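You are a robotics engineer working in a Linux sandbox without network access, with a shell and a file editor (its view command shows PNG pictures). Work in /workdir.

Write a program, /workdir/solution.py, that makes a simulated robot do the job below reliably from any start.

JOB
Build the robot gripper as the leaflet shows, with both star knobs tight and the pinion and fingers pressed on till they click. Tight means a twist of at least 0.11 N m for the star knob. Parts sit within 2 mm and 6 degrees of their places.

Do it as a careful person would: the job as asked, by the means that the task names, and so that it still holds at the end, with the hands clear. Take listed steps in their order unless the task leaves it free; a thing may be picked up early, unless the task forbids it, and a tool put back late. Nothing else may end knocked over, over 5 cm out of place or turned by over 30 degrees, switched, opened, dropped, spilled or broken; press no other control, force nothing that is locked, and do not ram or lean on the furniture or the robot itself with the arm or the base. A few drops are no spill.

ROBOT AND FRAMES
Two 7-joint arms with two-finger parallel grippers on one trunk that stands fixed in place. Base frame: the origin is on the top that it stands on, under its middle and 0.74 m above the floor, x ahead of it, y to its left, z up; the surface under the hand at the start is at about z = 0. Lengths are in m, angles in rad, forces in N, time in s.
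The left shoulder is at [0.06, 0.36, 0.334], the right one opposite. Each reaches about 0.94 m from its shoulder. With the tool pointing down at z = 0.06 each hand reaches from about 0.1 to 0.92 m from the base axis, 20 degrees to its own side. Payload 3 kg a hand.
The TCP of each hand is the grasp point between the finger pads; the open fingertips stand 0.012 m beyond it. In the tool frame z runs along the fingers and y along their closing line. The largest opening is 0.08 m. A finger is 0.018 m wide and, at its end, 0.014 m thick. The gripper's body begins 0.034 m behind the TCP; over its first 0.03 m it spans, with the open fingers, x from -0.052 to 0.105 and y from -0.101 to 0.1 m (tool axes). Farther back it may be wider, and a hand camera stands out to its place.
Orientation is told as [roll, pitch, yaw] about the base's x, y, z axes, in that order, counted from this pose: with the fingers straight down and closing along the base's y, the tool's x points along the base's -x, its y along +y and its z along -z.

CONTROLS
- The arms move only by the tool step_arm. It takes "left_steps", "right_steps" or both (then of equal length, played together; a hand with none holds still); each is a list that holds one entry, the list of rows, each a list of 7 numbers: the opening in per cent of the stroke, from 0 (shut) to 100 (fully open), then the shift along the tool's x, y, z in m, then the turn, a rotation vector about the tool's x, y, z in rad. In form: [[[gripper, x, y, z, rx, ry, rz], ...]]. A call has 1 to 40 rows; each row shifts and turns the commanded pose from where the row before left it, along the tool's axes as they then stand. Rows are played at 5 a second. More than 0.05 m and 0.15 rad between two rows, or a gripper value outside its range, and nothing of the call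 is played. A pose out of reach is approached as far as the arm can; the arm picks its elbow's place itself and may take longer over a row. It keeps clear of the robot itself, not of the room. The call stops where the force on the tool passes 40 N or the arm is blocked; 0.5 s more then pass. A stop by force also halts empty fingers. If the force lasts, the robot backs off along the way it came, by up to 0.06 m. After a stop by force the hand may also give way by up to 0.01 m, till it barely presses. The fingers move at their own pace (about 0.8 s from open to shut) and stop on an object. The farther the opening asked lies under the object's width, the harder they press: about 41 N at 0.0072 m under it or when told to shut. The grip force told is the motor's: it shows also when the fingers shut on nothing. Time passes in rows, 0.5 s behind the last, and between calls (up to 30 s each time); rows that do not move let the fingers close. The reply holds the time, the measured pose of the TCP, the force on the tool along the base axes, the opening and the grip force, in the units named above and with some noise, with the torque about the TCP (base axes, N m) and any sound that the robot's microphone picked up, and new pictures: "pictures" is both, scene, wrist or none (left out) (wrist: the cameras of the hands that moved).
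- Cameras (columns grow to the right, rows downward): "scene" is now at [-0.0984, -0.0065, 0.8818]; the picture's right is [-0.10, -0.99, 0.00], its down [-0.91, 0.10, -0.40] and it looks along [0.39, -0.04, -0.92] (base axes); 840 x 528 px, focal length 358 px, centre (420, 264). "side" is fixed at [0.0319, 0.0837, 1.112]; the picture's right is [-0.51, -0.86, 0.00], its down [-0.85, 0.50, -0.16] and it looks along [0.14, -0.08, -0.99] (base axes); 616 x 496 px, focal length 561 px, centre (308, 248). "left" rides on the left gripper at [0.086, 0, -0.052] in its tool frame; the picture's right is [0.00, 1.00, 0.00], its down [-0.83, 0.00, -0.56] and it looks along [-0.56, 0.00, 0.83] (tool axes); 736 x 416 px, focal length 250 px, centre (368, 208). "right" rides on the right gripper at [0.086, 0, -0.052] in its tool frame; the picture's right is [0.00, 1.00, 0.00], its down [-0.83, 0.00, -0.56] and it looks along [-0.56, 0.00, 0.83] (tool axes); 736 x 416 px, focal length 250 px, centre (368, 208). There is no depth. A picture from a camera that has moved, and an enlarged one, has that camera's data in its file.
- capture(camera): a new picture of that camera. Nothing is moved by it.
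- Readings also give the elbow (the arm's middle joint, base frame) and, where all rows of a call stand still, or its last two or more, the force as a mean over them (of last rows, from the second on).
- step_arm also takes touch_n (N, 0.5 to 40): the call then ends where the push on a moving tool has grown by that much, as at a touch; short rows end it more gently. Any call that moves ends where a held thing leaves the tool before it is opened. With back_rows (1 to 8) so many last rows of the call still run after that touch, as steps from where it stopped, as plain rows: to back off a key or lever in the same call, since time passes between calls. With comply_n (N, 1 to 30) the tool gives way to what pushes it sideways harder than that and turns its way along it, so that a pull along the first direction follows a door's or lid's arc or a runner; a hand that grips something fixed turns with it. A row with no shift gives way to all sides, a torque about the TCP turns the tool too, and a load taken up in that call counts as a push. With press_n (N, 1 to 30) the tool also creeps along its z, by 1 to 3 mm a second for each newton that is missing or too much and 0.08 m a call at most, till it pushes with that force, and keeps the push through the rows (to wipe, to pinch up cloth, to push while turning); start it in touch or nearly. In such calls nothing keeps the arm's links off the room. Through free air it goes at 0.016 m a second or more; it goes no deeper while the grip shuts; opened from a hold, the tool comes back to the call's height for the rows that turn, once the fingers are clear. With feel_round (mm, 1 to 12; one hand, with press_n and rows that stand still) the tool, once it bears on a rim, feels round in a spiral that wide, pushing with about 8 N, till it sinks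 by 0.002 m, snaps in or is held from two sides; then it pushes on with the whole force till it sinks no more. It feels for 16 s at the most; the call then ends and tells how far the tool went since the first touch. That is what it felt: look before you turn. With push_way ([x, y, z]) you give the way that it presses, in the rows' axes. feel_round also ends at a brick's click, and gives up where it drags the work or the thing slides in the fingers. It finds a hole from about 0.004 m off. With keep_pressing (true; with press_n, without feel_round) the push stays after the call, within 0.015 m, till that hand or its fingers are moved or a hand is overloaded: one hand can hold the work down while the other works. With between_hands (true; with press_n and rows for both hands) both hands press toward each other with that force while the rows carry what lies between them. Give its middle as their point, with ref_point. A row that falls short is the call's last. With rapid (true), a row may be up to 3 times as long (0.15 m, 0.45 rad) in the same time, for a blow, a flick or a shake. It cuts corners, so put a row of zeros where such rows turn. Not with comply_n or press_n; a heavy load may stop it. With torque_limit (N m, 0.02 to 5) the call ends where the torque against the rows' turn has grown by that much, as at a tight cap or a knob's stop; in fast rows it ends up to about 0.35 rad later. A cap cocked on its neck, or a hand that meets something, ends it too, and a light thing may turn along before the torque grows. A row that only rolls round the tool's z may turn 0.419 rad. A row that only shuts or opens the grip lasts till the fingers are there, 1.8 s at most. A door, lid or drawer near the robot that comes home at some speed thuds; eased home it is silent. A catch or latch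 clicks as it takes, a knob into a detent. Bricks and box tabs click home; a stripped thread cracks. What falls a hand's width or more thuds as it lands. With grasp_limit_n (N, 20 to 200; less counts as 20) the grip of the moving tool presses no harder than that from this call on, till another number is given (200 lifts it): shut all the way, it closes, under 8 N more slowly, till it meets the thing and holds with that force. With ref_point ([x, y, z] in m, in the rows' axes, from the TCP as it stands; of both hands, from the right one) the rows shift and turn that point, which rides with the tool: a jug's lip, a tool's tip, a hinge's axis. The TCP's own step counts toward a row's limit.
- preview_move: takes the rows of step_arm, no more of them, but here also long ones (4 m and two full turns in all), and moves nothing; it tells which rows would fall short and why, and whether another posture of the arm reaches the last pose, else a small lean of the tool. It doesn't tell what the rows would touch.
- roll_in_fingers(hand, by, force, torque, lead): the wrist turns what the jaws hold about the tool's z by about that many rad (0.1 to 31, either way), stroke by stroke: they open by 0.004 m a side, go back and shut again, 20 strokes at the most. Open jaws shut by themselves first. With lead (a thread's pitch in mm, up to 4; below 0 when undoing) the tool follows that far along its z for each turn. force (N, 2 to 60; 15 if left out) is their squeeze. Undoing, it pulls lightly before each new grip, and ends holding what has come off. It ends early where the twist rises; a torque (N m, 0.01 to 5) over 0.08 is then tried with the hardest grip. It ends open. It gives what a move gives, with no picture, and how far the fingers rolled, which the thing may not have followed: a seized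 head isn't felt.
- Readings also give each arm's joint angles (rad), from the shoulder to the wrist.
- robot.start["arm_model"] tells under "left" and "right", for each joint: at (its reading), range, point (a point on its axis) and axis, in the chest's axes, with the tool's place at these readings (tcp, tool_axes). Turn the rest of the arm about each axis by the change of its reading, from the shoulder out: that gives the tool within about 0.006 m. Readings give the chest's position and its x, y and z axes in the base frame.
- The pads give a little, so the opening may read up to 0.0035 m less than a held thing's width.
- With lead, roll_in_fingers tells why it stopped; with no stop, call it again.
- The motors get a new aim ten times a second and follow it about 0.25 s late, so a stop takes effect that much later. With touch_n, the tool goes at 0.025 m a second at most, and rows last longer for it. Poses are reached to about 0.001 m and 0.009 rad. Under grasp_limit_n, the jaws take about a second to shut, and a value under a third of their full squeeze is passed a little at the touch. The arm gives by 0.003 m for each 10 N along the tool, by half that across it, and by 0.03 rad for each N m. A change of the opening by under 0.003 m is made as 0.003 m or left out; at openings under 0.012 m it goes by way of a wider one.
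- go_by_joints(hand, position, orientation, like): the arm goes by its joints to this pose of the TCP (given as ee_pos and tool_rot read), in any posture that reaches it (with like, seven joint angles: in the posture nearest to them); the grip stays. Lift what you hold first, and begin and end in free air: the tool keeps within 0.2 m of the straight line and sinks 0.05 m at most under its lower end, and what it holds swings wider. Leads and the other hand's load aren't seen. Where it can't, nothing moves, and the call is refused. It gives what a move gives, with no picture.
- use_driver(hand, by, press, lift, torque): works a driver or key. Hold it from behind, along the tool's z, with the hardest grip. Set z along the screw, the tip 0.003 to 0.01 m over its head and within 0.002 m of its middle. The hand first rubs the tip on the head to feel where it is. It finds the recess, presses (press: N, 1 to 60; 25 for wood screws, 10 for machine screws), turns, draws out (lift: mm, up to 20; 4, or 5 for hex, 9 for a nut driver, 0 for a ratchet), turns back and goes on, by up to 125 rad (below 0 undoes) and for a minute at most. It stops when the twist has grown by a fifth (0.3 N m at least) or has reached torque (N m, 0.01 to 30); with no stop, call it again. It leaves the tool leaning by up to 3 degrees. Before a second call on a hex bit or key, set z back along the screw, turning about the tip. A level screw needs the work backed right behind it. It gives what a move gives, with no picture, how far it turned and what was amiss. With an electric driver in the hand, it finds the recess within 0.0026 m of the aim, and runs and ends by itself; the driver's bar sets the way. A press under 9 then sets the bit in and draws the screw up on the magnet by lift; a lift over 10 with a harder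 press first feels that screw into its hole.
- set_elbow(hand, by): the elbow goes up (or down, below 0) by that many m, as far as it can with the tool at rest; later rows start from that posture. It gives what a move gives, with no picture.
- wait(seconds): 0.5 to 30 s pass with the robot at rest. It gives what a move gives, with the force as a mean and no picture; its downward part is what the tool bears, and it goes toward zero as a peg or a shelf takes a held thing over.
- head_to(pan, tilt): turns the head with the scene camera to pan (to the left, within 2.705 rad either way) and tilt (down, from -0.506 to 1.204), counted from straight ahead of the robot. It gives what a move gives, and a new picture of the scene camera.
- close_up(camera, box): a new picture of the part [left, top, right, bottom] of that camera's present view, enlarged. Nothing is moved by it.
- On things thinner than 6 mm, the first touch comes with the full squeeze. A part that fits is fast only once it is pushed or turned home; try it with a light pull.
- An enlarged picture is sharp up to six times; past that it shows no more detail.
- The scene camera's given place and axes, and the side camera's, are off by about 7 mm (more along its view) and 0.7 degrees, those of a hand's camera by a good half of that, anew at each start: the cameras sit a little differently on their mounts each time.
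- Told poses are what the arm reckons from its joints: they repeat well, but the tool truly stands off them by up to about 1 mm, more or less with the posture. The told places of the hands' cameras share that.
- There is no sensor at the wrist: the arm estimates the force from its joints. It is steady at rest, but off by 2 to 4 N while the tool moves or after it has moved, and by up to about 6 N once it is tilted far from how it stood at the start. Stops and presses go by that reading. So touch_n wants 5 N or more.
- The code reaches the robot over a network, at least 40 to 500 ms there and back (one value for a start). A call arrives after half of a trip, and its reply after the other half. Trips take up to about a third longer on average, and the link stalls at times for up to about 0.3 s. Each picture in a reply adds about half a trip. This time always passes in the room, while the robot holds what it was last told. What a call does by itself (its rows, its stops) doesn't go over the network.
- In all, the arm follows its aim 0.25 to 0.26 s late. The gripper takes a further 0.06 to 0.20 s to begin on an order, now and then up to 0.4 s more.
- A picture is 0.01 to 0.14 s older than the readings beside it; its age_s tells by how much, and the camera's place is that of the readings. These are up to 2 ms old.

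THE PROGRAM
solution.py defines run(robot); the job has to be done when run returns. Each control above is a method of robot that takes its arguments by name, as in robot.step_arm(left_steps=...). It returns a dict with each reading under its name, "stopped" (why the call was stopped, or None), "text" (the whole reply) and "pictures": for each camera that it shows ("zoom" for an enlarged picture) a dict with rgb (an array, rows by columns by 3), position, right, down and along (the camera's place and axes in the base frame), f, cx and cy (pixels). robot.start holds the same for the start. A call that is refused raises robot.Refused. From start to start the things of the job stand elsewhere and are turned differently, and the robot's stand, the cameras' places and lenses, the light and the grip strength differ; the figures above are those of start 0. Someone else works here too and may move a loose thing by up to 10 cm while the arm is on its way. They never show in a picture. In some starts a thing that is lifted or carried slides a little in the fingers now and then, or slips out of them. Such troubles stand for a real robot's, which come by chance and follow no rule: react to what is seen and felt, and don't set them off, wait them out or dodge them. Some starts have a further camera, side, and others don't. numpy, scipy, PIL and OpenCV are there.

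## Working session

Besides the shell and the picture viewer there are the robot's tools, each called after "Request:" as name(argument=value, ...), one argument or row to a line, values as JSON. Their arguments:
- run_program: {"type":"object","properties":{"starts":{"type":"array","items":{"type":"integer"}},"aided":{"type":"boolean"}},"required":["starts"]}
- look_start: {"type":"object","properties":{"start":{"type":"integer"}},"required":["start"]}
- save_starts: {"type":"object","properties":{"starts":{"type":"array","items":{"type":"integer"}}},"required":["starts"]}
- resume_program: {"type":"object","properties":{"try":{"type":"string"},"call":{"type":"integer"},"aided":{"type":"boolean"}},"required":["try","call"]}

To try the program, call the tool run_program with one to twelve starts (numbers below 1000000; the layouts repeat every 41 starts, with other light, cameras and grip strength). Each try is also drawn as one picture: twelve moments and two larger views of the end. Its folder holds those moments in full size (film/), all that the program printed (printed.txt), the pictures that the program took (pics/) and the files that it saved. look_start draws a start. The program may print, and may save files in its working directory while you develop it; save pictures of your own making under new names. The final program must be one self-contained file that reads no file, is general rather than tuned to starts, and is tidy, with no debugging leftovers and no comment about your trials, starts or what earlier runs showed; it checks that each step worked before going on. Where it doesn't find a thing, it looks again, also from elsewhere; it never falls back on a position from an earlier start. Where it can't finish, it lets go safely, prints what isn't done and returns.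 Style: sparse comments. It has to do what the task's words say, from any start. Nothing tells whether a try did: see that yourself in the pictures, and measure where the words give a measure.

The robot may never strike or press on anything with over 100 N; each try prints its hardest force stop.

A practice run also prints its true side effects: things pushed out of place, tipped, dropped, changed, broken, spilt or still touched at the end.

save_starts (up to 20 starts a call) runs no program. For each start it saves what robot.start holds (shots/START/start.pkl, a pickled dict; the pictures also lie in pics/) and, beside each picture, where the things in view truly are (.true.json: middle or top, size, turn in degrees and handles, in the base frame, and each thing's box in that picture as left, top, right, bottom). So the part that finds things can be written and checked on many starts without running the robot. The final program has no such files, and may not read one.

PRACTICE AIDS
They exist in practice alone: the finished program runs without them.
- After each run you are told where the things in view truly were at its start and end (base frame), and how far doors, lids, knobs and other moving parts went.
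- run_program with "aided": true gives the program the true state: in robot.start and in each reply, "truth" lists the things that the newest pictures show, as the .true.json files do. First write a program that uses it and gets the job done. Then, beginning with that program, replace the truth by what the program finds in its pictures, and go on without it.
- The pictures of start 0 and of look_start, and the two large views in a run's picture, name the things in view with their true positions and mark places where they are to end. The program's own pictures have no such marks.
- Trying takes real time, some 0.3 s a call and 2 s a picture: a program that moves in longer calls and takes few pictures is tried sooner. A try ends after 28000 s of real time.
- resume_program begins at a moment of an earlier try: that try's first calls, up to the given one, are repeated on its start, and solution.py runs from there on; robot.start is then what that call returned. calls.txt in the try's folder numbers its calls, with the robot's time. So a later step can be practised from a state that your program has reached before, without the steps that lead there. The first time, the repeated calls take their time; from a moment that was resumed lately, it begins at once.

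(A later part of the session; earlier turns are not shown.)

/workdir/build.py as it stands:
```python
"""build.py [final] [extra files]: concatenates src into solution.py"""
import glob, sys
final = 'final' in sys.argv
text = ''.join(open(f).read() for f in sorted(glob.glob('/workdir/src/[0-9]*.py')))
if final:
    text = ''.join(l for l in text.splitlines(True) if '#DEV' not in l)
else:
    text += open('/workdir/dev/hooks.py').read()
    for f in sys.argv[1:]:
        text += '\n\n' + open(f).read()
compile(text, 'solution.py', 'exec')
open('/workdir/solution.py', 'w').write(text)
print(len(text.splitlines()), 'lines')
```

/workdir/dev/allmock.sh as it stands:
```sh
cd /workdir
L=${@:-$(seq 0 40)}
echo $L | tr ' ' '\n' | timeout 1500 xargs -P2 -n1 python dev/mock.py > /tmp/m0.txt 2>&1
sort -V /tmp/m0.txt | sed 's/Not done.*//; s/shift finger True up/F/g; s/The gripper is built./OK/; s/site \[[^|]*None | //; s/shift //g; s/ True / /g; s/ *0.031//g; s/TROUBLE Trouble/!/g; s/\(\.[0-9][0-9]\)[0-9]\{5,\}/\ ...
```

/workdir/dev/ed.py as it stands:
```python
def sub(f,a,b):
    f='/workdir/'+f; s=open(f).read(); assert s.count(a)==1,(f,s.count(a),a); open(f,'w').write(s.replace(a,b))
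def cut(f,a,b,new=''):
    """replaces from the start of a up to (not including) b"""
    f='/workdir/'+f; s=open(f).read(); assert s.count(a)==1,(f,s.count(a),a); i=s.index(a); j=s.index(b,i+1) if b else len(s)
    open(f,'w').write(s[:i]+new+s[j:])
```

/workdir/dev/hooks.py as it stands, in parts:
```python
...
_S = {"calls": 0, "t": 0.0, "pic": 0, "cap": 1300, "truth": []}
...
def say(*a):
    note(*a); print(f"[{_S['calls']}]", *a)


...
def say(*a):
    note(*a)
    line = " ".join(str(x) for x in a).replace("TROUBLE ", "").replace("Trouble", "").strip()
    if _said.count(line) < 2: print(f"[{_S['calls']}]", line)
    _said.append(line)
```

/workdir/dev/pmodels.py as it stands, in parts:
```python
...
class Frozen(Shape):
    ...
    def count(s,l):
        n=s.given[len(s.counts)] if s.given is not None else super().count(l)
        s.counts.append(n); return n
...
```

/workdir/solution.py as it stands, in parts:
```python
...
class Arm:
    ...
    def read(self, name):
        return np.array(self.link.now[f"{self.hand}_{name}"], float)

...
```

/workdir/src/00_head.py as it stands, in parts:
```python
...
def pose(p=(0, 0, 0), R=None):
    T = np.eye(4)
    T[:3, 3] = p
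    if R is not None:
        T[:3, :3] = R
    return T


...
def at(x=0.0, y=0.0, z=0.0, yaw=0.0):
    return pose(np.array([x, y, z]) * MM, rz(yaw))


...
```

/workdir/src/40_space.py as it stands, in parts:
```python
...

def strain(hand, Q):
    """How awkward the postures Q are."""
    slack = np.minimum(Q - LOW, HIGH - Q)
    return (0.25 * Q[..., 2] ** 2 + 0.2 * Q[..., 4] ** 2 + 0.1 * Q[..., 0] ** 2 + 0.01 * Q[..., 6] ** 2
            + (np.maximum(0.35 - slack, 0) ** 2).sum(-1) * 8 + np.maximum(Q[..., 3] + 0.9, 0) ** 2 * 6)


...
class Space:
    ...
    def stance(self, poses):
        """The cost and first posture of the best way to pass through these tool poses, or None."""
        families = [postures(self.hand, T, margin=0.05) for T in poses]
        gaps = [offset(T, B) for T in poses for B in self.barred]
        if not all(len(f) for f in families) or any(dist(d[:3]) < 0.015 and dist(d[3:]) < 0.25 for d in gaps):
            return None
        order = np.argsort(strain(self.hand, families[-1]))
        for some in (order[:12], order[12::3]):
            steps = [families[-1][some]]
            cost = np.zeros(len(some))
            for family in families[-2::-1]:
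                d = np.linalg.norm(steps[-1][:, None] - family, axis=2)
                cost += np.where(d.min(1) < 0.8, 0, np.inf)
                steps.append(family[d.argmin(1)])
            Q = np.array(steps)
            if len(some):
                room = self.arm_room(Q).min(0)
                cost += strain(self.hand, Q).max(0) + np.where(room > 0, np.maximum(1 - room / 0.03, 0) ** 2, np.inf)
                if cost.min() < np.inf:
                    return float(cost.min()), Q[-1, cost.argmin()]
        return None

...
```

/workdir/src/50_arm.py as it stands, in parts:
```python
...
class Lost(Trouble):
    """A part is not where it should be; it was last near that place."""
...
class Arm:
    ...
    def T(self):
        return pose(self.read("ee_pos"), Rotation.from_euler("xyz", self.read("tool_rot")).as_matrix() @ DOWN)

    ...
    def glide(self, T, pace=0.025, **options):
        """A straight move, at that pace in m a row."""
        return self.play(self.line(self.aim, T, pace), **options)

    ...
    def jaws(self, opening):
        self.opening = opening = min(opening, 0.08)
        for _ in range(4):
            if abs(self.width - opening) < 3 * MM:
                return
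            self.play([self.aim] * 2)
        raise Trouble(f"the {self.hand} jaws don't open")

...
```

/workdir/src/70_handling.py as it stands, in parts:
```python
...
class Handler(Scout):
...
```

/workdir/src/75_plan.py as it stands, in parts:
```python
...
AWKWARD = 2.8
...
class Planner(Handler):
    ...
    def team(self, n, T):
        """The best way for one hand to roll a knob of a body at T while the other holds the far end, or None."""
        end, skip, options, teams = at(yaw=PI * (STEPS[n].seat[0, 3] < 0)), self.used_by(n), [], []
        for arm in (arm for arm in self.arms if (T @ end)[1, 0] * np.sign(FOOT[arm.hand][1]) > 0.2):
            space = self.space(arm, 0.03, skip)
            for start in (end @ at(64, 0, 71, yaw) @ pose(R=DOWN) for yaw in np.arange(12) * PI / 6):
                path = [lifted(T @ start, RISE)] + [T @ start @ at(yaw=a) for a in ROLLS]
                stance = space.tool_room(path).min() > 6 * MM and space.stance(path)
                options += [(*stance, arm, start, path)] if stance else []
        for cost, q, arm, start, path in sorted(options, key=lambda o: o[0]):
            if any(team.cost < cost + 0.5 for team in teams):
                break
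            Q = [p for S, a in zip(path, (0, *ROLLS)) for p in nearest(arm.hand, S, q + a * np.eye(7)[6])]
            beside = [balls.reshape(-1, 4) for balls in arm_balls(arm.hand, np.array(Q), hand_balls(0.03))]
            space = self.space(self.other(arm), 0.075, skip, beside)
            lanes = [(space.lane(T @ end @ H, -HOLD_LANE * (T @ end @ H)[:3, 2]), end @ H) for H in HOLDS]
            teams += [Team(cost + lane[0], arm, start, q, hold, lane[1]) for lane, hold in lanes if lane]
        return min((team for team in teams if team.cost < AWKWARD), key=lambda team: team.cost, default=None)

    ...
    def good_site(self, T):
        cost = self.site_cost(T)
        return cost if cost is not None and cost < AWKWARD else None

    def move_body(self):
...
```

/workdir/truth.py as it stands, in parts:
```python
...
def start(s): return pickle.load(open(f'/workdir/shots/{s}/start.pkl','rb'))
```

```bash
cd /workdir; python - <<'E'
import sys; sys.path.insert(0,'dev')
from ed import *
sub('src/75_plan.py', "for team in teams if team.cost < AWKWARD)", "for team in teams if team.cost < AWKWARD + 0.5)")
sub('src/75_plan.py', '''        return cost if cost is not None and cost < AWKWARD else None
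''', '''        return cost + 5 * max(cost - 2, 0) if cost is not None and cost < AWKWARD else None
''')
E
cat dev/xdrop.py; cat dev/resume.py; cat dev/hooks.py
```

```text
_line_up = Builder.line_up
_D = {"done": set(), "rng": None}
def _dropping(self, arm, n):
    if _D["rng"] is None:
        _D["rng"] = np.random.default_rng(int(abs(self.body.T[0, 3] * 1e6)))
        _D["plan"] = {k for k in (1, 2, 3, 4, 7, 8, 9, 10, 11, 12, 13) if _D["rng"].random() < (0.17 if k < 8 else 0.3)}
        note("drops", sorted(_D["plan"]))
    rng = _D["rng"]
    if n in _D["done"] or n not in _D["plan"]:
        return _line_up(self, arm, n)
    _D["done"].add(n)
    kind = STEPS[n].kind
    if rng.random() < 0.25:
        _line_up(self, arm, n)
        say("DROP over seat", kind)
    else:
        way = self.way_in(n, self.body.T, arm, arm.grip)
        self.engage(arm, way.q)
        here = put(inv(self.body.T), put(arm.T @ arm.hold, SHAPES[kind].middle))
        goal = np.array([rng.uniform(-0.045, 0.045), rng.uniform(-0.014, 0.014), here[2]])
        T = pose(self.body.T[:3, :3] @ (goal - here)) @ arm.aim @ at(yaw=rng.uniform(-0.3, 0.3))
        arm.glide(T)
        low = put(arm.T @ arm.hold, SHAPES[kind].corners)[:, 2].min()
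        arm.glide(lifted(arm.aim, min(0.03 + self.body.shape.high[2] * (n > 10) + 0.05 * (n <= 10) - low, 0) if n <= 10 else 0), 0.005, touch_n=8)
        say("DROP", kind, mm(goal))
    arm.load = None
    arm.jaws(arm.width + 0.012)
    arm.rise(0.03)
    raise Lost(f"the {kind} was dropped", kind, arm.T[:3, 3] * [1, 1, 0])
Builder.line_up = _dropping
"""resume.py statefile [extra.py] [LEFT=n] [TASKS=k] [LOST=(kind,(x,y,z))]: builds a solution that goes on from a checkpoint"""
import sys, base64, subprocess, os
f=sys.argv[1]; n=int(os.path.basename(f)[1:5])
opts='\n'.join(a for a in sys.argv[2:] if '=' in a)
open('/workdir/dev/xres.py','w').write(f'''import base64
STATE = pickle.loads(base64.b64decode({base64.b64encode(open(f,"rb").read())!r}))
_S["calls"] = {n}
LEFT, TASKS, LOST = STATE["left"], 99, None
{opts}
STATE["left"] = LEFT
_tasks = resumed
def resumed(job, tasks):
    tasks = _tasks(job, tasks)[:TASKS]
    if LOST:
        job.body = job.body or Thing("body", np.eye(4))
        first, todo = tasks[0][1], [Lost("resumed", LOST[0], np.array(LOST[1], float))]
        def step():
            if todo: raise todo.pop()
            first()
        tasks[0] = (tasks[0][0], step)
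    return tasks
_run = run
def run(robot):
    robot.start = dict(STATE["now"], pictures={{}})
    _run(robot)
''')
subprocess.run(['python','/workdir/build.py','/workdir/dev/xres.py']+[a for a in sys.argv[2:] if '=' not in a])
print('resume at call',n)


import os, pickle, time as _time, json as _json
np.set_printoptions(precision=3, suppress=True, linewidth=200)
_LOG = open("log.txt", "w") if not os.path.exists("/workdir/dev/OFFLINE_" + str(os.getpid())) else None
_S = {"calls": 0, "t": 0.0, "pic": 0, "cap": 1300, "truth": []}


def note(*a):
    line = " ".join(str(x) for x in a)
    if _LOG:
        _LOG.write(f"[{_S['calls']} t{_S['t']:.0f}] {line}\n"); _LOG.flush()


def say(*a):
    note(*a); print(f"[{_S['calls']}]", *a)


def trace(control, arguments, reply):
    _S["calls"] += 1
    if _S["calls"] > _S["cap"]: raise SystemError("too many calls")
    _S["t"] = reply.get("time", _S["t"])
    if reply.get("truth"): _S["truth"] = reply["truth"]
    if control not in ("close_up", "capture"):
        extra = [l for l in reply["text"].splitlines() if not l.startswith(("left_", "right_", "time", "chest", "head pan", "left joints", "right joints"))]
        extra = " | ".join(extra)
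        if extra.strip(): note("      >", control, {k: v for k, v in arguments.items() if not k.endswith("steps") and k not in ("like", "position", "orientation")}, extra[:500])


def snap(name, view, items):
    im = view.rgb[..., ::-1].copy()
    for k, (shape, T) in enumerate(items):
        idx, uv, n, w = view.edges(shape, T, margin=0)
        for p in uv[::2]:
            cv2.circle(im, (int(round(p[0] * 16)), int(round(p[1] * 16))), 12, [(0, 255, 0), (255, 0, 255), (255, 255, 0), (0, 255, 255)][k % 4], -1, cv2.LINE_AA, 4)
    if view.tool is not None: im = im[::-1, ::-1]
    cv2.imwrite(f"s{_S['calls']:04d}_{name}.jpg", im, [cv2.IMWRITE_JPEG_QUALITY, 90])
    pickle.dump(dict(told=view.told, T=view.T, f=view.f, c=view.c, tool=view.tool, poses=[T for _, T in items]), open(f"s{_S['calls']:04d}_{name}.pkl", "wb"))
VERBOSE = False


def mm(x): return np.round(np.asarray(x) * 1000, 1)


def dump(job, name, left=None):
    state = dict(truth=_S["truth"], left=left, tone=job.tone, decoys=job.decoys, clicks=job.link.clicks - job.clicks,
                 things=[(t.kind, t.T, t.merit, t.source is not None, t.members, t is job.body) for t in job.things],
                 bulky=[(t.kind, t.T) for t in job.bulky], walls=[(t.T, t.size) for t in job.walls], clutter=[(t.T, t.size) for t in job.clutter],
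                 arms=[dict(mount=a.mount, calibrated=a.calibrated, opening=a.opening, gaps=a.gaps[-30:], aim=a.aim) for a in job.arms],
                 q=[a.q for a in job.arms], loads=[a.load and (a.load.kind, a.hold, tuple(a.grip)) for a in job.arms],
                 now={k: v for k, v in job.link.now.items() if k not in ("pictures", "truth")})
    pickle.dump(state, open(f"c{_S['calls']:04d}_{name.split()[-1]}.state", "wb"))


def restore(job, state):
    class Source: slack = 0.012
    job.tone, job.decoys, job.things = state["tone"], state["decoys"], []
    for kind, T, merit, source, members, is_body in state["things"]:
        t = Thing(kind, T, merit, Source() if source else None); t.members = members; t.set_member(0, *members[0])
        job.things.append(t)
        if is_body: job.body = t
    job.bulky = [Bulky(k, (*T[:2, 3], heading(T))) for k, T in state["bulky"]]
    job.clutter = [Clutter(T, size) for T, size in state["clutter"]]
    job.walls = [Clutter(T, size) for T, size in state.get('walls', [(pose((0.985, 0, 0)), (0.5, 3, 1.2))])]
    for a, d in zip(job.arms, state["arms"]): vars(a).update(d)


STATE = None
def resumed(job, tasks):
    if not STATE: return tasks
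    restore(job, STATE)
    return tasks[-STATE["left"]:]
def checkpoint(job, name, left): note("##", name); dump(job, name, left)
_whole = run
def run(robot):
    try: _whole(robot)
    except SystemError as e: say("CUT OFF", e)
def tell(r):
    return " | ".join(l for l in r["text"].splitlines() if not l.startswith(("left_", "right_", "time", "chest", "head pan", "left joints", "right joints")))[:600]


def keep_sight(job, kind, view, quality, found):
    note("  sight", kind, round(quality, 2), [len(uv) for _, uv in found])
    im = view.rgb[..., ::-1].copy()
    for _, uv in found: im[uv[:, 1], uv[:, 0]] = (255, 0, 255)
    cv2.imwrite(f"s{_S['calls']:04d}_fallen_{kind}.jpg", im[::-1, ::-1])
    pickle.dump(dict(rgb=view.rgb, told=view.told, T=view.T, f=view.f, c=view.c, tool=view.tool, truth=_S["truth"], tone=job.tone, kind=kind,
                     things=[(t.kind, t.T, t.members) for t in job.things]), open(f"s{_S['calls']:04d}_fallen.pkl", "wb"))


_said = []
def say(*a):
    note(*a)
    line = " ".join(str(x) for x in a).replace("TROUBLE ", "").replace("Trouble", "").strip()
    if _said.count(line) < 2: print(f"[{_S['calls']}]", line)
    _said.append(line)
```

```bash
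cd /workdir; cat > dev/x12.py <<'E'
_put_down = Handler.put_down
_D = []
def _pd(self, arm, grip, frame, q):
    global AWKWARD
    if arm.load is self.body and not _D:
        _D.append(1); AWKWARD = 2.8
        arm.glide(pose((0.02, -0.03, 0.01)) @ arm.aim @ at(yaw=0.3))
        arm.load = None
        arm.jaws(0.075)
        say("DROP body", _S["truth"] and "")
        raise Lost("the body was dropped", "body", arm.T[:3, 3] * [1, 1, 0])
    return _put_down(self, arm, grip, frame, q)
Handler.put_down = _pd
AWKWARD = 2.3
E
ls runs/037_start256/*.state | tr '\n' ' ' | sed 's/runs.037_start256.//g'; python dev/resume.py runs/037_start256/c0350_knob.state dev/x12.py TASKS=1
```

```text
c0000_kit.state c0038_servo.state c0046_trouble.state c0076_trouble.state c0109_trouble.state c0153_pinion.state c0186_rack.state c0210_rack.state c0233_spacer.state c0239_trouble.state c0262_spacer.state c0273_trouble.state c0283_trouble.state c0307_cover.state c0326_knob.state c0350_knob.state c0366_trouble.state c0436_knob.state c0455_trouble.state c0548_trouble.state c0562_trouble.state c0592_knob.state c0658_finger.state c0697_trouble.state c0744_finger.state c0792_tip.state c0814_tip.state 2624 lines
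resume at call 350
```

Request:
resume_program(
  try="037_start256",
  call=350,
  aided=true,
)

```text
start 256: the program ran to its end; ended at 1023 s after 93 calls; force stops 0; side effects: none; picture: runs/039_start256/film.png
truly, at the start (base frame, m): gripper body middle [0.36, -0.068, 0.03], turned 119.0 degrees; servo middle [0.346, 0.136, 0.021], turned 7.0 degrees; slotted cover middle [0.425, -0.235, 0.015], turned -90.0 degrees; toothed rack middle [0.429, 0.116, 0.018], turned -57.0 degrees; spacer middle [0.134, 0.103, 0.009], turned -146.0 degrees; finger tip middle [0.297, -0.371, 0.014], turned -175.0 degrees; toothed rack middle [0.197, -0.022, 0.018], turned -53.0 degrees; spacer middle [0.331, 0.038, 0.009], turned 31.0 degrees; finger tip middle [0.37, -0.191, 0.014], turned -19.0 degrees; pinion middle [0.257, 0.118, 0.004], turned -56.0 degrees; star knob middle [0.257, -0.39, 0.007], turned -103.0 degrees; gripper finger middle [0.108, -0.038, 0.007], turned -137.0 degrees; star knob middle [0.327, -0.238, 0.007], turned 176.0 degrees; gripper finger middle [0.09, -0.121, 0.007], turned 18.0 degrees; leaflet middle [0.611, 0.029, 0.133], turned -96.0 degrees; carton of orange filament middle [0.46, -0.526, 0.105], turned -85.0 degrees
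truly, at the end (base frame, m): gripper body middle [0.298, 0.071, 0.03], turned 41.0 degrees; servo middle [0.391, 0.184, 0.021], turned 173.0 degrees; slotted cover middle [0.298, 0.071, 0.052], turned -139.0 degrees; toothed rack middle [0.309, 0.057, 0.048], turned 41.0 degrees; spacer middle [0.346, 0.112, 0.039], turned 97.0 degrees; finger tip middle [0.297, -0.371, 0.014], turned -175.0 degrees; toothed rack middle [0.276, 0.084, 0.044], turned -139.0 degrees; spacer middle [0.33, 0.038, 0.009], turned 31.0 degrees; finger tip middle [0.37, -0.191, 0.014], turned -19.0 degrees; pinion middle [0.287, 0.059, 0.017], turned -123.0 degrees; star knob middle [0.257, -0.39, 0.007], turned -103.0 degrees; gripper finger middle [0.108, -0.038, 0.007], turned -137.0 degrees; star knob middle [0.347, 0.113, 0.06], turned 166.0 degrees; gripper finger middle [0.09, -0.121, 0.007], turned 18.0 degrees; carton of orange filament middle [0.46, -0.526, 0.105], turned -85.0 degrees; gearbox cover middle [0.4, 0.575, 0.012], turned -85.0 degrees
[364] DROP body
[364] Lost('the body was dropped')
The gripper is built.
```

```bash
cd /workdir; python build.py; grep -v "rows\|swing\|twist" runs/039_start256/log.txt | cut -c1-170 | head -50; head -5 runs/039_start256/calls.txt
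```

```text
2585 lines
[352 t0] ## tightening a knob
[352 t0]   shift body 270 287 2 [np.float64(2.1), np.float64(2.1), np.float64(2.3), np.float64(3.8), np.float64(3.9)]
[357 t653] identify body right [np.float64(0.48)] [ 0.9 -0.3 -0.7] up [0. 0. 1.] z -0.9
[359 t658]   low 0.28 [ 0.3 -0.3  0.   0.   0.   3. ] joint [ 0.2 -0.1 -0.   0.   0.   2.5]
[361 t661]   shut body 0.0557 0.28 [ 1.1 -0.5  0.   0.   0.  -1.8] hold [ 1.  -0.9  0.4 -2.1 -5.8 -2.3]
[364 t667] DROP body 
[364 t667] TROUBLE Lost('the body was dropped') 
[364 t667] search body [0.299 0.07  0.   ]
[367 t670]   seen body 0.61 [0.3   0.07  0.029] up [0. 0. 1.] 41
[375 t688] identify body left [np.float64(0.51), np.float64(0.49)] [-1.6 -0.3  0.5] up [0. 0. 1.] z -0.8
[382 t705] identify body left [np.float64(0.47)] [-0.3  0.8  1.3] up [0. 0. 1.] z 0.5
[384 t710]   low 0.35 [-0.1  0.5  0.   0.   0.  -0.9] joint [-0.2  0.1 -0.2  0.   0.  -0.2]
[386 t719]       > roll_in_fingers {'hand': 'left', 'by': 1.5707963267948966, 'force': 15, 'torque': 0.14, 'lead': 0.8} fingers rolled: 1.571 | strokes: 2
[388 t731]       > roll_in_fingers {'hand': 'left', 'by': 1.5707963267948966, 'force': 15, 'torque': 0.14, 'lead': 0.8} fingers rolled: 1.571 | strokes: 2
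[390 t742]       > roll_in_fingers {'hand': 'left', 'by': 1.5707963267948966, 'force': 15, 'torque': 0.14, 'lead': 0.8} fingers rolled: 1.571 | strokes: 2
[392 t754]       > roll_in_fingers {'hand': 'left', 'by': 1.5707963267948966, 'force': 15, 'torque': 0.14, 'lead': 0.8} fingers rolled: 1.571 | strokes: 2
[394 t765]       > roll_in_fingers {'hand': 'left', 'by': 1.5707963267948966, 'force': 15, 'torque': 0.14, 'lead': 0.8} fingers rolled: 1.571 | strokes: 2
[396 t777]       > roll_in_fingers {'hand': 'left', 'by': 1.5707963267948966, 'force': 15, 'torque': 0.14, 'lead': 0.8} fingers rolled: 1.571 | strokes: 2
[398 t788]       > roll_in_fingers {'hand': 'left', 'by': 1.5707963267948966, 'force': 15, 'torque': 0.14, 'lead': 0.8} fingers rolled: 1.571 | strokes: 2
[400 t799]       > roll_in_fingers {'hand': 'left', 'by': 1.5707963267948966, 'force': 15, 'torque': 0.14, 'lead': 0.8} fingers rolled: 1.571 | strokes: 2
[402 t811]       > roll_in_fingers {'hand': 'left', 'by': 1.5707963267948966, 'force': 15, 'torque': 0.14, 'lead': 0.8} fingers rolled: 1.571 | strokes: 2
[404 t822]       > roll_in_fingers {'hand': 'left', 'by': 1.5707963267948966, 'force': 15, 'torque': 0.14, 'lead': 0.8} fingers rolled: 1.571 | strokes: 2
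[406 t833]       > roll_in_fingers {'hand': 'left', 'by': 1.5707963267948966, 'force': 15, 'torque': 0.14, 'lead': 0.8} fingers rolled: 1.571 | strokes: 2
[408 t845]       > roll_in_fingers {'hand': 'left', 'by': 1.5707963267948966, 'force': 15, 'torque': 0.14, 'lead': 0.8} fingers rolled: 1.571 | strokes: 2
[410 t856]       > roll_in_fingers {'hand': 'left', 'by': 1.5707963267948966, 'force': 15, 'torque': 0.14, 'lead': 0.8} fingers rolled: 1.571 | strokes: 2
[412 t868]       > roll_in_fingers {'hand': 'left', 'by': 1.5707963267948966, 'force': 15, 'torque': 0.14, 'lead': 0.8} fingers rolled: 1.571 | strokes: 2
[414 t879]       > roll_in_fingers {'hand': 'left', 'by': 1.5707963267948966, 'force': 15, 'torque': 0.14, 'lead': 0.8} fingers rolled: 1.571 | strokes: 2
[416 t891]       > roll_in_fingers {'hand': 'left', 'by': 1.5707963267948966, 'force': 15, 'torque': 0.14, 'lead': 0.8} fingers rolled: 1.571 | strokes: 2
[418 t902]       > roll_in_fingers {'hand': 'left', 'by': 1.5707963267948966, 'force': 15, 'torque': 0.14, 'lead': 0.8} fingers rolled: 1.571 | strokes: 2
[420 t913]       > roll_in_fingers {'hand': 'left', 'by': 1.5707963267948966, 'force': 15, 'torque': 0.14, 'lead': 0.8} fingers rolled: 1.571 | strokes: 2
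[422 t924]       > roll_in_fingers {'hand': 'left', 'by': 1.5707963267948966, 'force': 15, 'torque': 0.14, 'lead': 0.8} fingers rolled: 1.571 | strokes: 2
[424 t936]       > roll_in_fingers {'hand': 'left', 'by': 1.5707963267948966, 'force': 15, 'torque': 0.14, 'lead': 0.8} fingers rolled: 1.571 | strokes: 2
[426 t948]       > roll_in_fingers {'hand': 'left', 'by': 1.5707963267948966, 'force': 15, 'torque': 0.14, 'lead': 0.8} fingers rolled: 1.571 | strokes: 2
[428 t962]       > roll_in_fingers {'hand': 'left', 'by': 1.5707963267948966, 'force': 15, 'torque': 0.14, 'lead': 0.8} fingers rolled: 1.571 | strokes: 2
[432 t989]       > roll_in_fingers {'hand': 'left', 'by': 1.5707963267948966, 'force': 60, 'torque': 0.17, 'lead': 0.8} fingers rolled: 1.571 | strokes: 2
[434 t990]   member knob 0.71 [   1.1    1.1   -0.4    0.     0.  -266.4]
[440 t1011] identify body left [np.float64(0.52)] [-0.6  1.  -0.2] up [0. 0. 1.] z 0.1
[440 t1011]   member knob 0.7 [  -0.3   -0.4   -0.8    0.     0.  -432.4]
1 1.3 s head_to
2 3.2 s step_arm
3 4.5 s step_arm
4 7.0 s go_by_joints
5 9.3 s go_by_joints
```

View /workdir/runs/039_start256/film.png

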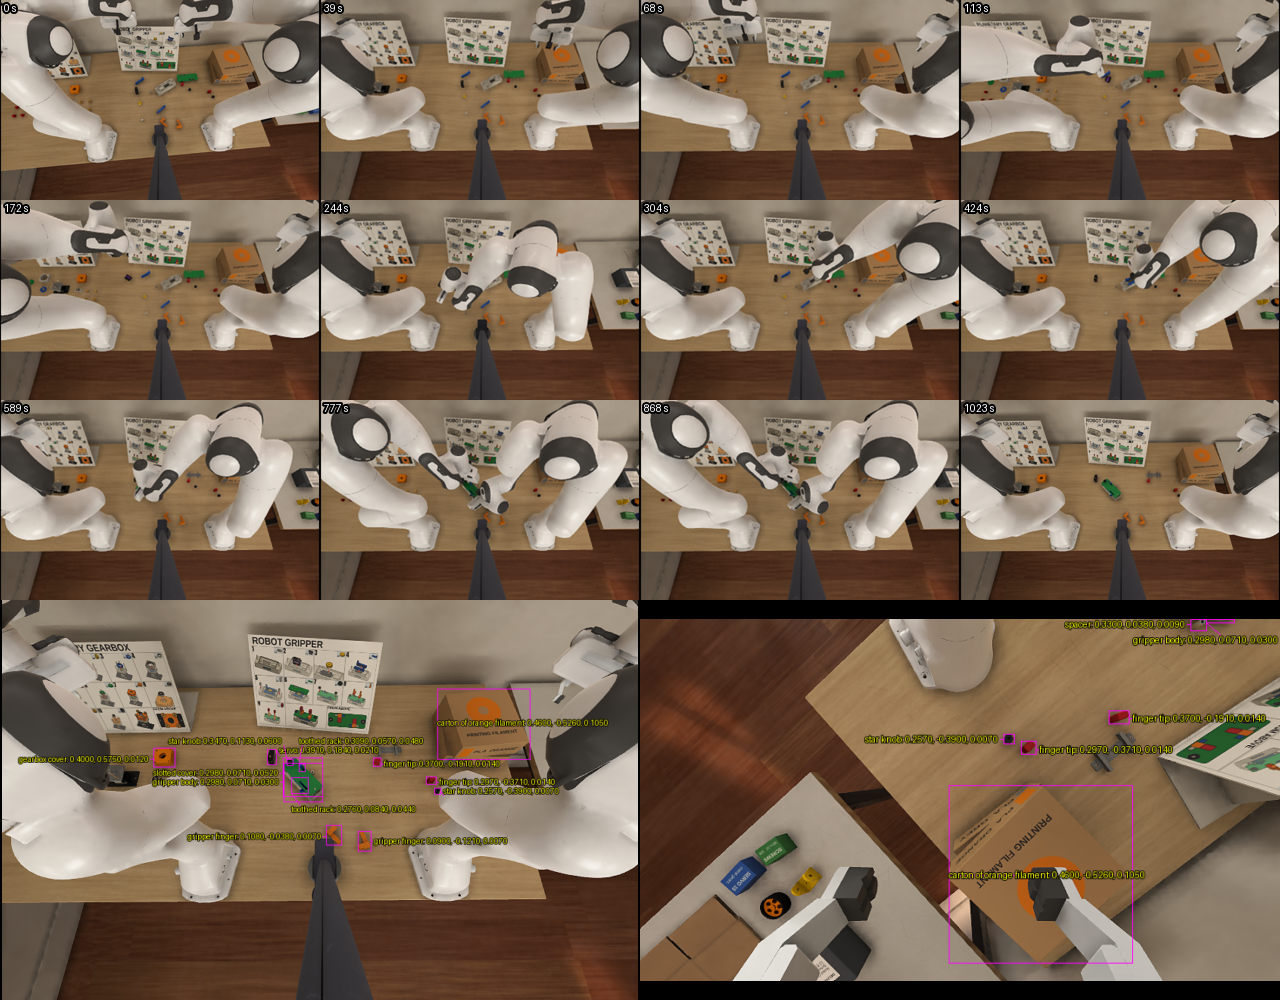

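```bash
cd /workdir; python build.py; timeout 560 bash dev/allmock.sh 9 37 38 28 36 21 14 10 3 27 15 20 | cut -c1-230
```

```text
2585 lines
L3 calls 422 t 755 short 3 cpu 41 | body [0.34 0.12] 5s | servo [0.38 0.32] 2s | knob [0.2 0. ] 4s | F [0.21 0.02] 7s | finger [ 0.22 -0.08] 4s | F [ 0.25 -0.06] 3s | tip [ 0.26 -0.08] 3s | OK
L9 calls 375 t 669 short 0 cpu 42 | body [0.4 0.26] 22s | F [0.33 0. ] 6s | F [ 0.31 -0.04] 6s | OK
L10 calls 414 t 755 short 0 cpu 28 | knob [0.22 0.08] 4s | finger [0.21 0.11] 4s | F [0.3 0.23] 5s | F [0.2 0.09] 6s | tip [0.4 0.12] 3s | OK
L14 calls 434 t 778 short 0 cpu 44 | body [0.28 0.02] 6s | body [0.26 0. ] 11s | rack [0.38 0.2 ] 2s | finger [0.36 0.2 ] 5s | F [ 0.2 -0.19] 5s | F [0.39 0.26] 4s | tip [ 0.36 -0.16] 3s | OK
L15 calls 425 t 754 short 0 cpu 59 | body [ 0.2 -0.12] 6s | body [0.38 0.24] 20s | servo [0.2 0.1] 3s | rack [0.2 0.1] 2s | finger [ 0.43 -0.35] 6s | F [ 0.28 -0.09] 6s | F [ 0.2 -0.01] 8s | OK
L20 calls 421 t 765 short 0 cpu 56 | body [0.2 0. ] 6s | body [0.42 0.18] 22s | spacer [0.2 0.04] 4s | finger [0.23 0.07] 5s | F [ 0.3 -0.07] 4s | F [ 0.27 -0.06] 4s | OK
L21 calls 422 t 764 short 0 cpu 73 | body [0.2 0.12] 5s | body False [0.2 0.12] 23s | body [0.3 0.12] 14s | !("the hands didn't get to the knob together") | F [ 0.21 -0.06] 6s | F [ 0.3 -0.07] 5s | tip [ 0.22 -0.18] 2s | tip [ 0.3
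L27 calls 410 t 729 short 3 cpu 57 | body [0.2 0.04] 8s | body [0.34 0.22] 31s | knob [0.2 0.08] 3s | F [ 0.42 -0.25] 3s | F [ 0.28 -0.03] 4s | OK
L28 calls 464 t 856 short 2 cpu 80 | body False [0.3 0.16] 40s | servo [0.36 0.36] 2s | rack [0.46 0.3 ] 2s | body [0.32 0.06] 5s | !("the hands didn't get to the knob together") | finger [0.34 0.28] 5s | F [ 0.29 -0.12] 4s | F [0
L36 calls 423 t 778 short 7 cpu 60 | body [0.36 0.22] 35s | F [ 0.24 -0.03] 5s | finger [ 0.22 -0.18] 5s | F [ 0.22 -0.17] 4s | tip [0.28 0. ] 2s | OK
L37 calls 429 t 764 short 0 cpu 48 | body [0.38 0.3 ] 22s | rack [0.32 0.04] 2s | knob [ 0.28 -0.22] 3s | finger [0.23 0.11] 4s | F [ 0.22 -0.09] 3s | F [0.33 0.04] 6s | tip [0.28 0.02] 3s | OK
L38 calls 414 t 748 short 0 cpu 34 | body [0.24 0.06] 8s | rack [0.42 0.16] 3s | cover [0.4 0.18] 2s | F [0.4 0.15] 8s | F [ 0.27 -0.26] 5s | OK
```

```bash
cd /workdir; python build.py final; grep -n "note(\|snap(\|say(\|dump(\|_S\[\|open(\|pickle\|truth\|VERBOSE\|trace(\|checkpoint\|keep_sight" solution.py | head; python - <<'E'
import ast, re, builtins, collections
src=open('/workdir/solution.py').read(); t=ast.parse(src)
words=collections.Counter(re.findall(r'[A-Za-z_]\w*', src))
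defs=[]
for n in ast.walk(t):
    if isinstance(n,(ast.FunctionDef,ast.ClassDef)): defs.append(n.name)
for n in t.body:
    if isinstance(n,ast.Assign):
        for x in ast.walk(n.targets[0]):
            if isinstance(x,ast.Name): defs.append(x.id)
    if isinstance(n,(ast.Import,ast.ImportFrom)): defs+= [a.asname or a.name for a in n.names]
print("unused:", [d for d in defs if words[d]<2])
for f in ast.walk(t):
    if isinstance(f,ast.FunctionDef):
        st={x.id for x in ast.walk(f) if isinstance(x,ast.Name) and isinstance(x.ctx,ast.Store)}|{a.arg for a in f.args.args}
        ld={x.id for x in ast.walk(f) if isinstance(x,ast.Name) and isinstance(x.ctx,ast.Load)}
        u=[s for s in st-ld if s not in ('_','self')]
        if u: print("unused local", f.name, u)
attrs=collections.Counter(x.attr for x in ast.walk(t) if isinstance(x,ast.Attribute) and isinstance(x.ctx,ast.Load))
print("attrs never read:", sorted({x.attr for x in ast.walk(t) if isinstance(x,ast.Attribute) and isinstance(x.ctx,ast.Store) and not attrs[x.attr]}))
allst={x.id for x in ast.walk(t) if isinstance(x,ast.Name) and isinstance(x.ctx,ast.Store)}|set(defs)|{a.arg for x in ast.walk(t) if isinstance(x,ast.arguments) for a in x.args+[x.kwarg,x.vararg] if a}|{x.name for x in ast.walk(t) if isinstance(x,ast.ExceptHandler)}
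print("undefined:", {x.id for x in ast.walk(t) if isinstance(x,ast.Name) and isinstance(x.ctx,ast.Load)}-allst-set(dir(builtins)))
print("longest line", max(map(len,src.splitlines())), "triple blanks", len(re.findall(r'\n\n\n\n',src)))
E
grep -n "#" solution.py | grep -v "^[0-9]*:# ------" | cut -c1-170
```

```text
2449 lines
unused: ['run']
unused local probe ['score']
unused local strain ['hand']
attrs never read: ['idx']
undefined: set()
longest line 131 triple blanks 1
631:    # Bare metal mirrors the table, so a spacer's patch shows only a bit of it.
792:        # The shoulder as seen from links 5 and 6.
841:# The room that the robot keeps free around each arm's foot.
1590:# The point, closing line and width for turning a part over or moving it aside.
1652:            # Each pad has to meet the part well inside its own edges.
1963:# Each part's seat in the body's frame, and the step whose part carries it.
1973:# Heights over the seat in mm: where the part meets the work, how far the hand lowers it, and below which it is in.
1984:# Where the shut fingertips press a part home.
1988:# How one hand holds the cover while the other rolls the knob at its +x end to and fro.
2221:            # A hand that gives way with no click is sliding down the part.
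2238:            # A part that slips out right over its seat may have fallen in.
```

```bash
cd /workdir; cat src/10_shape.py src/20_fit.py | grep -v "#DEV" | cut -c1-150
```

```text
# ---------------------------------------------------------------- part models

def rect(x0, x1, y0, y1, z, r=0.0, n=4):
    if not r:
        return np.array([[x1, y1, z], [x0, y1, z], [x0, y0, z], [x1, y0, z]], float)
    hubs = rect(x0 + r, x1 - r, y0 + r, y1 - r, z)
    arcs = [(k + np.linspace(0, 1, n + 1)) * PI / 2 for k in range(4)]
    return np.vstack([c + r * np.c_[np.cos(a), np.sin(a), 0 * a] for c, a in zip(hubs, arcs)])


def block(x0, x1, y0, y1, z0, z1, bevel=0.0, r=0.0):
    """Rings of a box whose top edge is bevelled inward (outward below 0, as at a hole's mouth)."""
    rings = [rect(x0, x1, y0, y1, z0, r), rect(x0, x1, y0, y1, z1 - abs(bevel), r)]
    if bevel:
        rings.append(rect(x0 + bevel, x1 - bevel, y0 + bevel, y1 - bevel, z1, r and max(r - bevel, 0.3)))
    return rings


def lathe(x, y, profile, n=32):
    a = np.arange(n) * 2 * PI / n
    return [np.c_[x + r * np.cos(a), y + r * np.sin(a), z + 0 * a] for r, z in profile]


def planes(points):
    return np.unique(np.round(ConvexHull(points).equations, 7), axis=0)


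def span(hull, P, D):
    """Where the rays P + t D enter and leave a convex hull."""
    gap = P @ hull[:, :3].T + hull[:, 3]
    rate = D @ hull[:, :3].T
    rate[np.abs(rate) < 1e-9] = 1e-9
    t = -gap / rate
    return np.where(rate < 0, t, -np.inf).max(1), np.where(rate > 0, t, np.inf).min(1)


class Shape:
    """A part as lofted solids and holes, with sample points along its edges."""

    def __init__(self, spacing=1.0, lobes=0):
        self.spacing, self.lobes, self.lumps, self.solids, self.holes, self.rows = spacing * MM, lobes, [], [], [], []

    def add(self, rings, hole=False, solid=True, mute=(), ribs=True, frame=None):
        V = np.array(rings) * MM
        W = np.roll(V, -1, 1)
        side = unit(np.cross(W[:-1] - V[:-1] + W[1:] - V[1:], V[1:] - V[:-1] + W[1:] - W[:-1]))
        cap = np.broadcast_to(UP, V[:1].shape)
        faces = np.concatenate([-cap, -side if hole else side, cap])
        edges = [(V[k], W[k], faces[k], faces[k + 1]) for k in range(len(V)) if k not in mute]
        if ribs:
            edges += [(V[k - 1], V[k], np.roll(faces[k], 1, 0), faces[k]) for k in range(1, len(V))]
        F = np.eye(4) if frame is None else frame
        corners = put(F, V.reshape(-1, 3))
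        if hole:
            self.holes.append(planes(corners))
        else:
            self.lumps.append(corners)
            self.solids += [(corners, planes(corners))] * solid
        for group in edges:
            for a, b, n1, n2 in zip(*group):
                n = max(1, round(dist(a, b) / self.spacing))
                for t in (np.arange(n) + 0.5) / n:
                    self.rows.append(np.r_[put(F, a + t * (b - a)), F[:3, :3] @ unit(b - a), F[:3, :3] @ n1,
                                           F[:3, :3] @ n2, dist(a, b) / n / MM, len(self.holes) * hole])
        return self

    def done(self):
        A = self.rows = np.array(self.rows)
        self.P, self.tangent, self.n1, self.n2 = A[:, 0:3], A[:, 3:6], A[:, 6:9], A[:, 9:12]
        self.length, self.hole = A[:, 12], A[:, 13]
        self.crease = (self.n1 * self.n2).sum(1) < 0.85
        self.corners = np.vstack(self.lumps)
        self.low, self.high = self.corners.min(0), self.corners.max(0)
        self.middle = (self.low + self.high) / 2
        self.radius = dist(self.high, self.low) / 2
        return self

    def hides(self, P, eye):
        D = unit(eye - P)
        hidden = np.zeros(len(P), bool)
        for corners, hull in self.solids:
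            hub = corners.mean(0)
            near = np.linalg.norm(np.cross(hub - P, D), axis=1) < np.linalg.norm(corners - hub, axis=1).max()
            near &= ~hidden
            enter, leave = span(hull + [0, 0, 0, 0.03 * MM], P[near], D[near])
            hidden[near] = leave > np.maximum(enter, 0.05 * MM)
        return hidden

    def outline(self, T, eye, others=()):
        """Indices of the samples that can be seen from eye."""
        e = put(inv(T), eye)
        f1, f2 = ((e - self.P) * self.n1).sum(1) > 0, ((e - self.P) * self.n2).sum(1) > 0
        idx = np.flatnonzero((f1 ^ f2) | (self.crease & f1 & f2))
        P = self.P[idx]
        for k, hull in enumerate(self.holes):
            inside = self.hole[idx] == k + 1
            D = unit(e - P[inside])
            P[inside] += D * np.clip(span(hull - [0, 0, 0, 0.01 * MM], P[inside], D)[1], 0, 0.05)[:, None]
        seen = ~self.hides(P, e)
        for shape, S in others:
            seen[seen] = ~shape.hides(put(inv(S) @ T, P[seen]), put(inv(S), eye))
        return idx[seen]


def merged(members):
    """One shape from several (shape, frame)."""
    whole = Shape()
    for shape, T in members:
        rows = shape.rows.copy()
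        rows[:, :12] = (rows[:, :12].reshape(-1, 3) @ T[:3, :3].T).reshape(-1, 12)
        rows[:, :3] += T[:3, 3]
        rows[:, 13] += (shape.hole > 0) * len(whole.holes)
        whole.rows += list(rows)
        whole.lumps += [put(T, corners) for corners in shape.lumps]
        whole.solids += [(put(T, corners), hull @ inv(T)) for corners, hull in shape.solids]
        whole.holes += [hull @ inv(T) for hull in shape.holes]
    return whole.done()


# ---------------------------------------------------------------- fitting models to pictures

class View:
    """A picture, its camera's true pose (x right, y down, z along) and the shapes that screen things in it."""

    def __init__(self, picture, mount=np.zeros(6), tool=None, screens=()):
        self.rgb, self.tool, self.screens, self.maps = picture["rgb"], tool, list(screens), {}
        self.told = pose(picture["position"], Rotation.from_matrix(
            np.c_[picture["right"], picture["down"], picture["along"]]).as_matrix())
        self.f, self.c = picture["f"], np.array([picture["cx"], picture["cy"]]) - 0.5
        self.size = np.array(self.rgb.shape[1::-1])
        self.lab = cv2.cvtColor(cv2.GaussianBlur(self.rgb.astype(np.float32) / 255, (0, 0), 0.9), cv2.COLOR_RGB2LAB)
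        self.remount(mount)
        self.slack = 0.03

    def remount(self, mount):
        self.T = nudge(self.told, mount)
        self.eye = self.T[:3, 3]

    def project(self, P):
        Q = (np.asarray(P) - self.eye) @ self.T[:3, :3]
        return self.c + self.f * Q[..., :2] / np.maximum(Q[..., 2:], 1e-3)

    def ground(self, uv, z=0.0):
        """Where the rays through these pixels meet the height z."""
        q = (np.asarray(uv, float) - self.c) / self.f
        D = q[..., :1] * self.T[:3, 0] + q[..., 1:] * self.T[:3, 1] + self.T[:3, 2]
        return self.eye + D * (z - self.eye[2]) / np.minimum(D[..., 2:], -1e-3)

    def scale(self, P):
        """Pixels per metre at P."""
        return self.f / np.maximum((np.asarray(P) - self.eye) @ self.T[:3, 2], 1e-3)

    def shows(self, uv, margin=0.0):
        return ((uv > margin) & (uv < self.size - 1 - margin)).all(-1)

    def share(self, shape, T):
        """How far a fit at T can be trusted, by how much of the shape is in the picture and not screened."""
        open_share = len(shape.outline(T, self.eye, self.screens)) / max(len(shape.outline(T, self.eye, ())), 1)
        return self.shows(self.project(put(T, shape.P))).mean() ** 2 * min(1.6 * open_share, 1)

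    def edges(self, shape, T, margin=4):
        """The model's visible samples: index, pixel, direction across the edge and weight."""
        idx = shape.outline(T, self.eye, self.screens)
        P = put(T, shape.P[idx])
        uv = self.project(P)
        along = self.project(P + 1e-4 * shape.tangent[idx] @ T[:3, :3].T) - uv
        weight = shape.length[idx] * np.minimum(1, np.linalg.norm(along, axis=1) / (1e-4 * self.scale(P)))
        keep = self.shows(uv, margin)
        return idx[keep], uv[keep], (unit(along)[:, ::-1] * [1, -1])[keep], weight[keep]


class Match:
    """The picture edges found within reach of a model's edges."""

    def __init__(self, view, shape, T, reach):
        idx, uv, normal, weight = view.edges(shape, T)
        self.view, self.total, self.px = view, weight.sum(), float(view.scale(put(T, shape.middle)))
        window = max(reach * self.px, 1.5)
        s = np.arange(-math.ceil(window) - 2, math.ceil(window) + 2.1, 0.5)
        strength = np.zeros((len(idx), len(s) - 2))
        if len(idx):
            line = uv[:, None] + s[:, None] * normal[:, None]
            side = (normal[:, ::-1] * [1, -1])[:, None]
            colour = sum(cv2.remap(view.lab, (line + k * side).astype(np.float32), None, cv2.INTER_CUBIC,
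                                   borderMode=cv2.BORDER_REPLICATE) for k in (-1.5, 0, 1.5)) / 3
            strength = np.linalg.norm(colour[:, 2:] - colour[:, :-2], axis=2)
        a, b, c, s = strength[:, :-2], strength[:, 1:-1], strength[:, 2:], s[2:-2]
        merit = np.where((b >= a) & (b > c) & (np.abs(s) <= window + 0.5), b / (b + 2) * np.exp(-(s / window) ** 2), 0)
        rows, k = np.arange(len(idx)), merit.argmax(1)
        a, b, c = a[rows, k], b[rows, k], c[rows, k]
        shift = s[k] + 0.25 * (a - c) / np.minimum(a - 2 * b + c, -1e-6)
        ok = (merit[rows, k] > 0) & (b > 0.45)
        self.idx, self.P, self.normal = idx[ok], shape.P[idx[ok]], normal[ok]
        self.level = ((uv * normal).sum(1) + shift)[ok]
        self.weight = (weight * b ** 2 / (b ** 2 + 1))[ok]

    def errors(self, T):
        return ((self.view.project(put(T, self.P)) * self.normal).sum(1) - self.level) / self.px

    def support(self, T, tolerance=0.15 * MM):
        return float(self.weight @ np.exp(-(self.errors(T) / max(tolerance, 0.8 / self.px)) ** 2))


def solve(errors, weight, x, sigma, tolerance, rounds=3):
    """Robust least squares, with x held near 0 by a prior of that sigma."""
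    free = np.flatnonzero(sigma)
    for _ in range(rounds):
        e = errors(x)
        J = np.stack([(errors(x + 1e-6 * (np.arange(len(x)) == i)) - e) / 1e-6 for i in free], 1)
        w = weight / (1 + (e / tolerance) ** 2) ** 2 / (0.25 * MM) ** 2
        prior = 1 / np.asarray(sigma)[free] ** 2
        x = x.copy()
        x[free] -= np.linalg.solve(J.T * w @ J + np.diag(prior), J.T @ (w * e) + prior * x[free])
    return x


def refine(views, shape, T0, sigma, start=None, reaches=(0.9, 0.5, 0.3, 0.2)):
    """The pose near T0 that best fits the edges, and the share of the model's edges that it explains."""
    x = np.zeros(6) if start is None else offset(T0, start) * (np.asarray(sigma) > 0)
    for reach in np.array(reaches) * MM:
        found = [Match(v, shape, nudge(T0, x), reach) for v in views]
        weight = np.concatenate([m.weight for m in found])
        if len(weight) < 10:
            return T0, 0.0
        tolerance = max(reach * 0.6, 0.7 / min(m.px for m in found))
        x = solve(lambda y: np.concatenate([m.errors(nudge(T0, y)) for m in found]), weight, x, sigma, tolerance)
    T = nudge(T0, x)
    return T, sum(m.support(T) for m in found) / sum(m.total for m in found)


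def edge_maps(view, grain, P):
    """Edge strength in 8 directions, on a copy of the picture with pixels of about that grain."""
    k = min(1.0, 1.2 ** -round(math.log(grain * float(view.scale(P)), 1.2)))
    if k not in view.maps:
        lab = cv2.resize(view.lab, None, fx=k, fy=k, interpolation=cv2.INTER_AREA)
        gx, gy = cv2.Sobel(lab, -1, 1, 0) / 8, cv2.Sobel(lab, -1, 0, 1) / 8
        xx, xy, yy = (np.einsum("ijk,ijk->ij", a, b) for a, b in ((gx, gx), (gx, gy), (gy, gy)))
        raw = np.sqrt(np.abs([xx * math.cos(a) ** 2 + xy * math.sin(2 * a) + yy * math.sin(a) ** 2
                              for a in np.arange(8) * PI / 8]))
        net = np.maximum(raw - 0.7 * np.roll(raw, 4, 0), 0)
        view.maps[k] = np.pad(net / (net + 2.5), ((0, 0), (1, 1), (1, 1)))
    return view.maps[k], k


def sweep(view, shape, T0, ranges, grain, keep):
    """Tries a grid of nudges of T0 and gives the best few distinct poses."""
    idx, uv, normal, weight = view.edges(shape, T0, margin=-20)
    if len(idx) < 10:
        return []
    pick = np.searchsorted(np.cumsum(weight), (np.arange(260) + 0.5) / 260 * weight.sum())
    P, uv, normal = shape.P[idx[pick]], uv[pick], normal[pick]
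    maps, k = edge_maps(view, grain, put(T0, shape.middle))
    J = np.stack([view.project(put(nudge(T0, d), P)) - uv for d in np.eye(6) * 1e-4]) * 1e4 * k
    steps = 1.5 / np.maximum(np.sqrt((J ** 2).sum(2).mean(1)), 1e-6)
    axes = [np.linspace(-r, r, 2 * math.ceil(r / s) + 1) for r, s in zip(ranges, steps)]
    grid = np.stack(np.meshgrid(*axes, indexing="ij"), -1).reshape(-1, 6).astype(np.float32)
    way = np.round(np.arctan2(normal[:, 1], normal[:, 0]) * 8 / PI).astype(int) % 8
    base, J = ((uv + 0.5) * k + 1).astype(np.float32), J.astype(np.float32)
    score = np.concatenate([
        maps[way, np.clip((base[:, 1] + g @ J[..., 1]).astype(np.int32), 0, maps.shape[1] - 1),
             np.clip((base[:, 0] + g @ J[..., 0]).astype(np.int32), 0, maps.shape[2] - 1)].mean(1)
        for g in np.array_split(grid, len(grid) // 2000 + 1)])
    best = []
    while len(best) < keep and score.max() > (0.8 * best[0][0] if best else 0):
        i = score.argmax()
        best.append((score[i], nudge(T0, grid[i].astype(float))))
        score[(np.abs(grid - grid[i]) <= 1.6 * steps).all(1)] = 0
    return [T for _, T in best]


def locate(view, shape, T0, ranges, sigma, grain=0.5 * MM, keep=3):
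    fits = [refine([view], shape, T0, sigma, T) for T in sweep(view, shape, T0, ranges, grain, keep)]
    return max(fits, key=lambda f: f[1], default=(T0, 0.0))


def hand_eye(views, shape, T0):
    """A camera's error of mounting, and the pose of a thing on the table that it saw from several sides."""
    def errors(x):
        return np.concatenate([m.errors(m.view.T @ inv(nudge(m.view.told, x[6:])) @ nudge(T0, x[:6])) for m in found])

    x, sigma = np.zeros(12), [0.05, 0.05, 0, 0, 0, 0.3] + [0.005] * 3 + [0.01] * 3
    for reach, lean, enough in ((0.018, 0.01, 2), (0.003, 0.003, 3), (0.002, 0.003, 3)):
        found = []
        for view in views:
            view.remount(x[6:])
            T = nudge(T0, x[:6])
            for r in (reach, 0.002):
                T, quality = locate(view, shape, T, (r, r, 0.7 * r, 0, 0, 3.5 * r), (0.02, 0.02, 0.01, lean, lean, 0.1),
                                    max(r / 15, 0.5 * MM))
            if quality > 0.45:
                found.append(Match(view, shape, T, 0.2 * MM))
        if len(found) < enough:
            return None
        for tolerance in (0.05, 0.003, 0.001):
            x = solve(errors, np.concatenate([m.weight for m in found]) / 20, x, sigma, tolerance)
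    return (x[6:], nudge(T0, x[:6])) if np.median(np.abs(errors(x))) < 0.5 * MM else None
```

```bash
cd /workdir; grep -n "\.idx" src/* dev/hooks.py | head; python - <<'E'
import sys; sys.path.insert(0,'dev')
from ed import *
sub('src/20_fit.py', "self.idx, self.P, self.normal = idx[ok], shape.P[idx[ok]], normal[ok]", "self.P, self.normal = shape.P[idx[ok]], normal[ok]")
s=open('src/40_space.py').read().replace("def strain(hand, Q)","def strain(Q)").replace("strain(self.hand, ","strain(")
open('src/40_space.py','w').write(s)
s=open('src/00_head.py').read().rstrip('\n')+'\n'; open('src/00_head.py','w').write(s)
s=open('src/10_shape.py').read(); open('src/10_shape.py','w').write('\n\n'+s.lstrip('\n'))
E
grep -n "strain(" src/* | cut -c1-140; python build.py final; python - <<'E'
import re; src=open('/workdir/solution.py').read()
print([src[:m.start()].count('\n') for m in re.finditer(r'\n\n\n\n',src)])
E
timeout 300 bash dev/allmock.sh 0 16 | cut -c1-200; cp -r src old/src_040; cp solution.py old/final_040.py
```

```text
src/20_fit.py:75:        self.idx, self.P, self.normal = idx[ok], shape.P[idx[ok]], normal[ok]
src/40_space.py:35:def strain(Q):
src/40_space.py:84:        order = np.argsort(strain(families[-1]))
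src/40_space.py:95:                cost += strain(Q).max(0) + np.where(room > 0, np.maximum(1 - room / 0.03, 0) ** 2, np.inf)
2449 lines
[816]
L0 calls 420 t 752 short 0 cpu 30 | rack [0.28 0.1 ] 3s | knob [ 0.22 -0.16] 3s | finger [ 0.25 -0.01] 4s | finger [ 0.21 -0.19] 4s | F [0.27 0.02] 4s | F [0.26 0.03] 4s | OK
L16 calls 389 t 703 short 0 cpu 31 | knob [0.34 0.14] 10s | F [0.34 0.17] 5s | finger [0.34 0.14] 4s | F [0.35 0.16] 4s | OK
```

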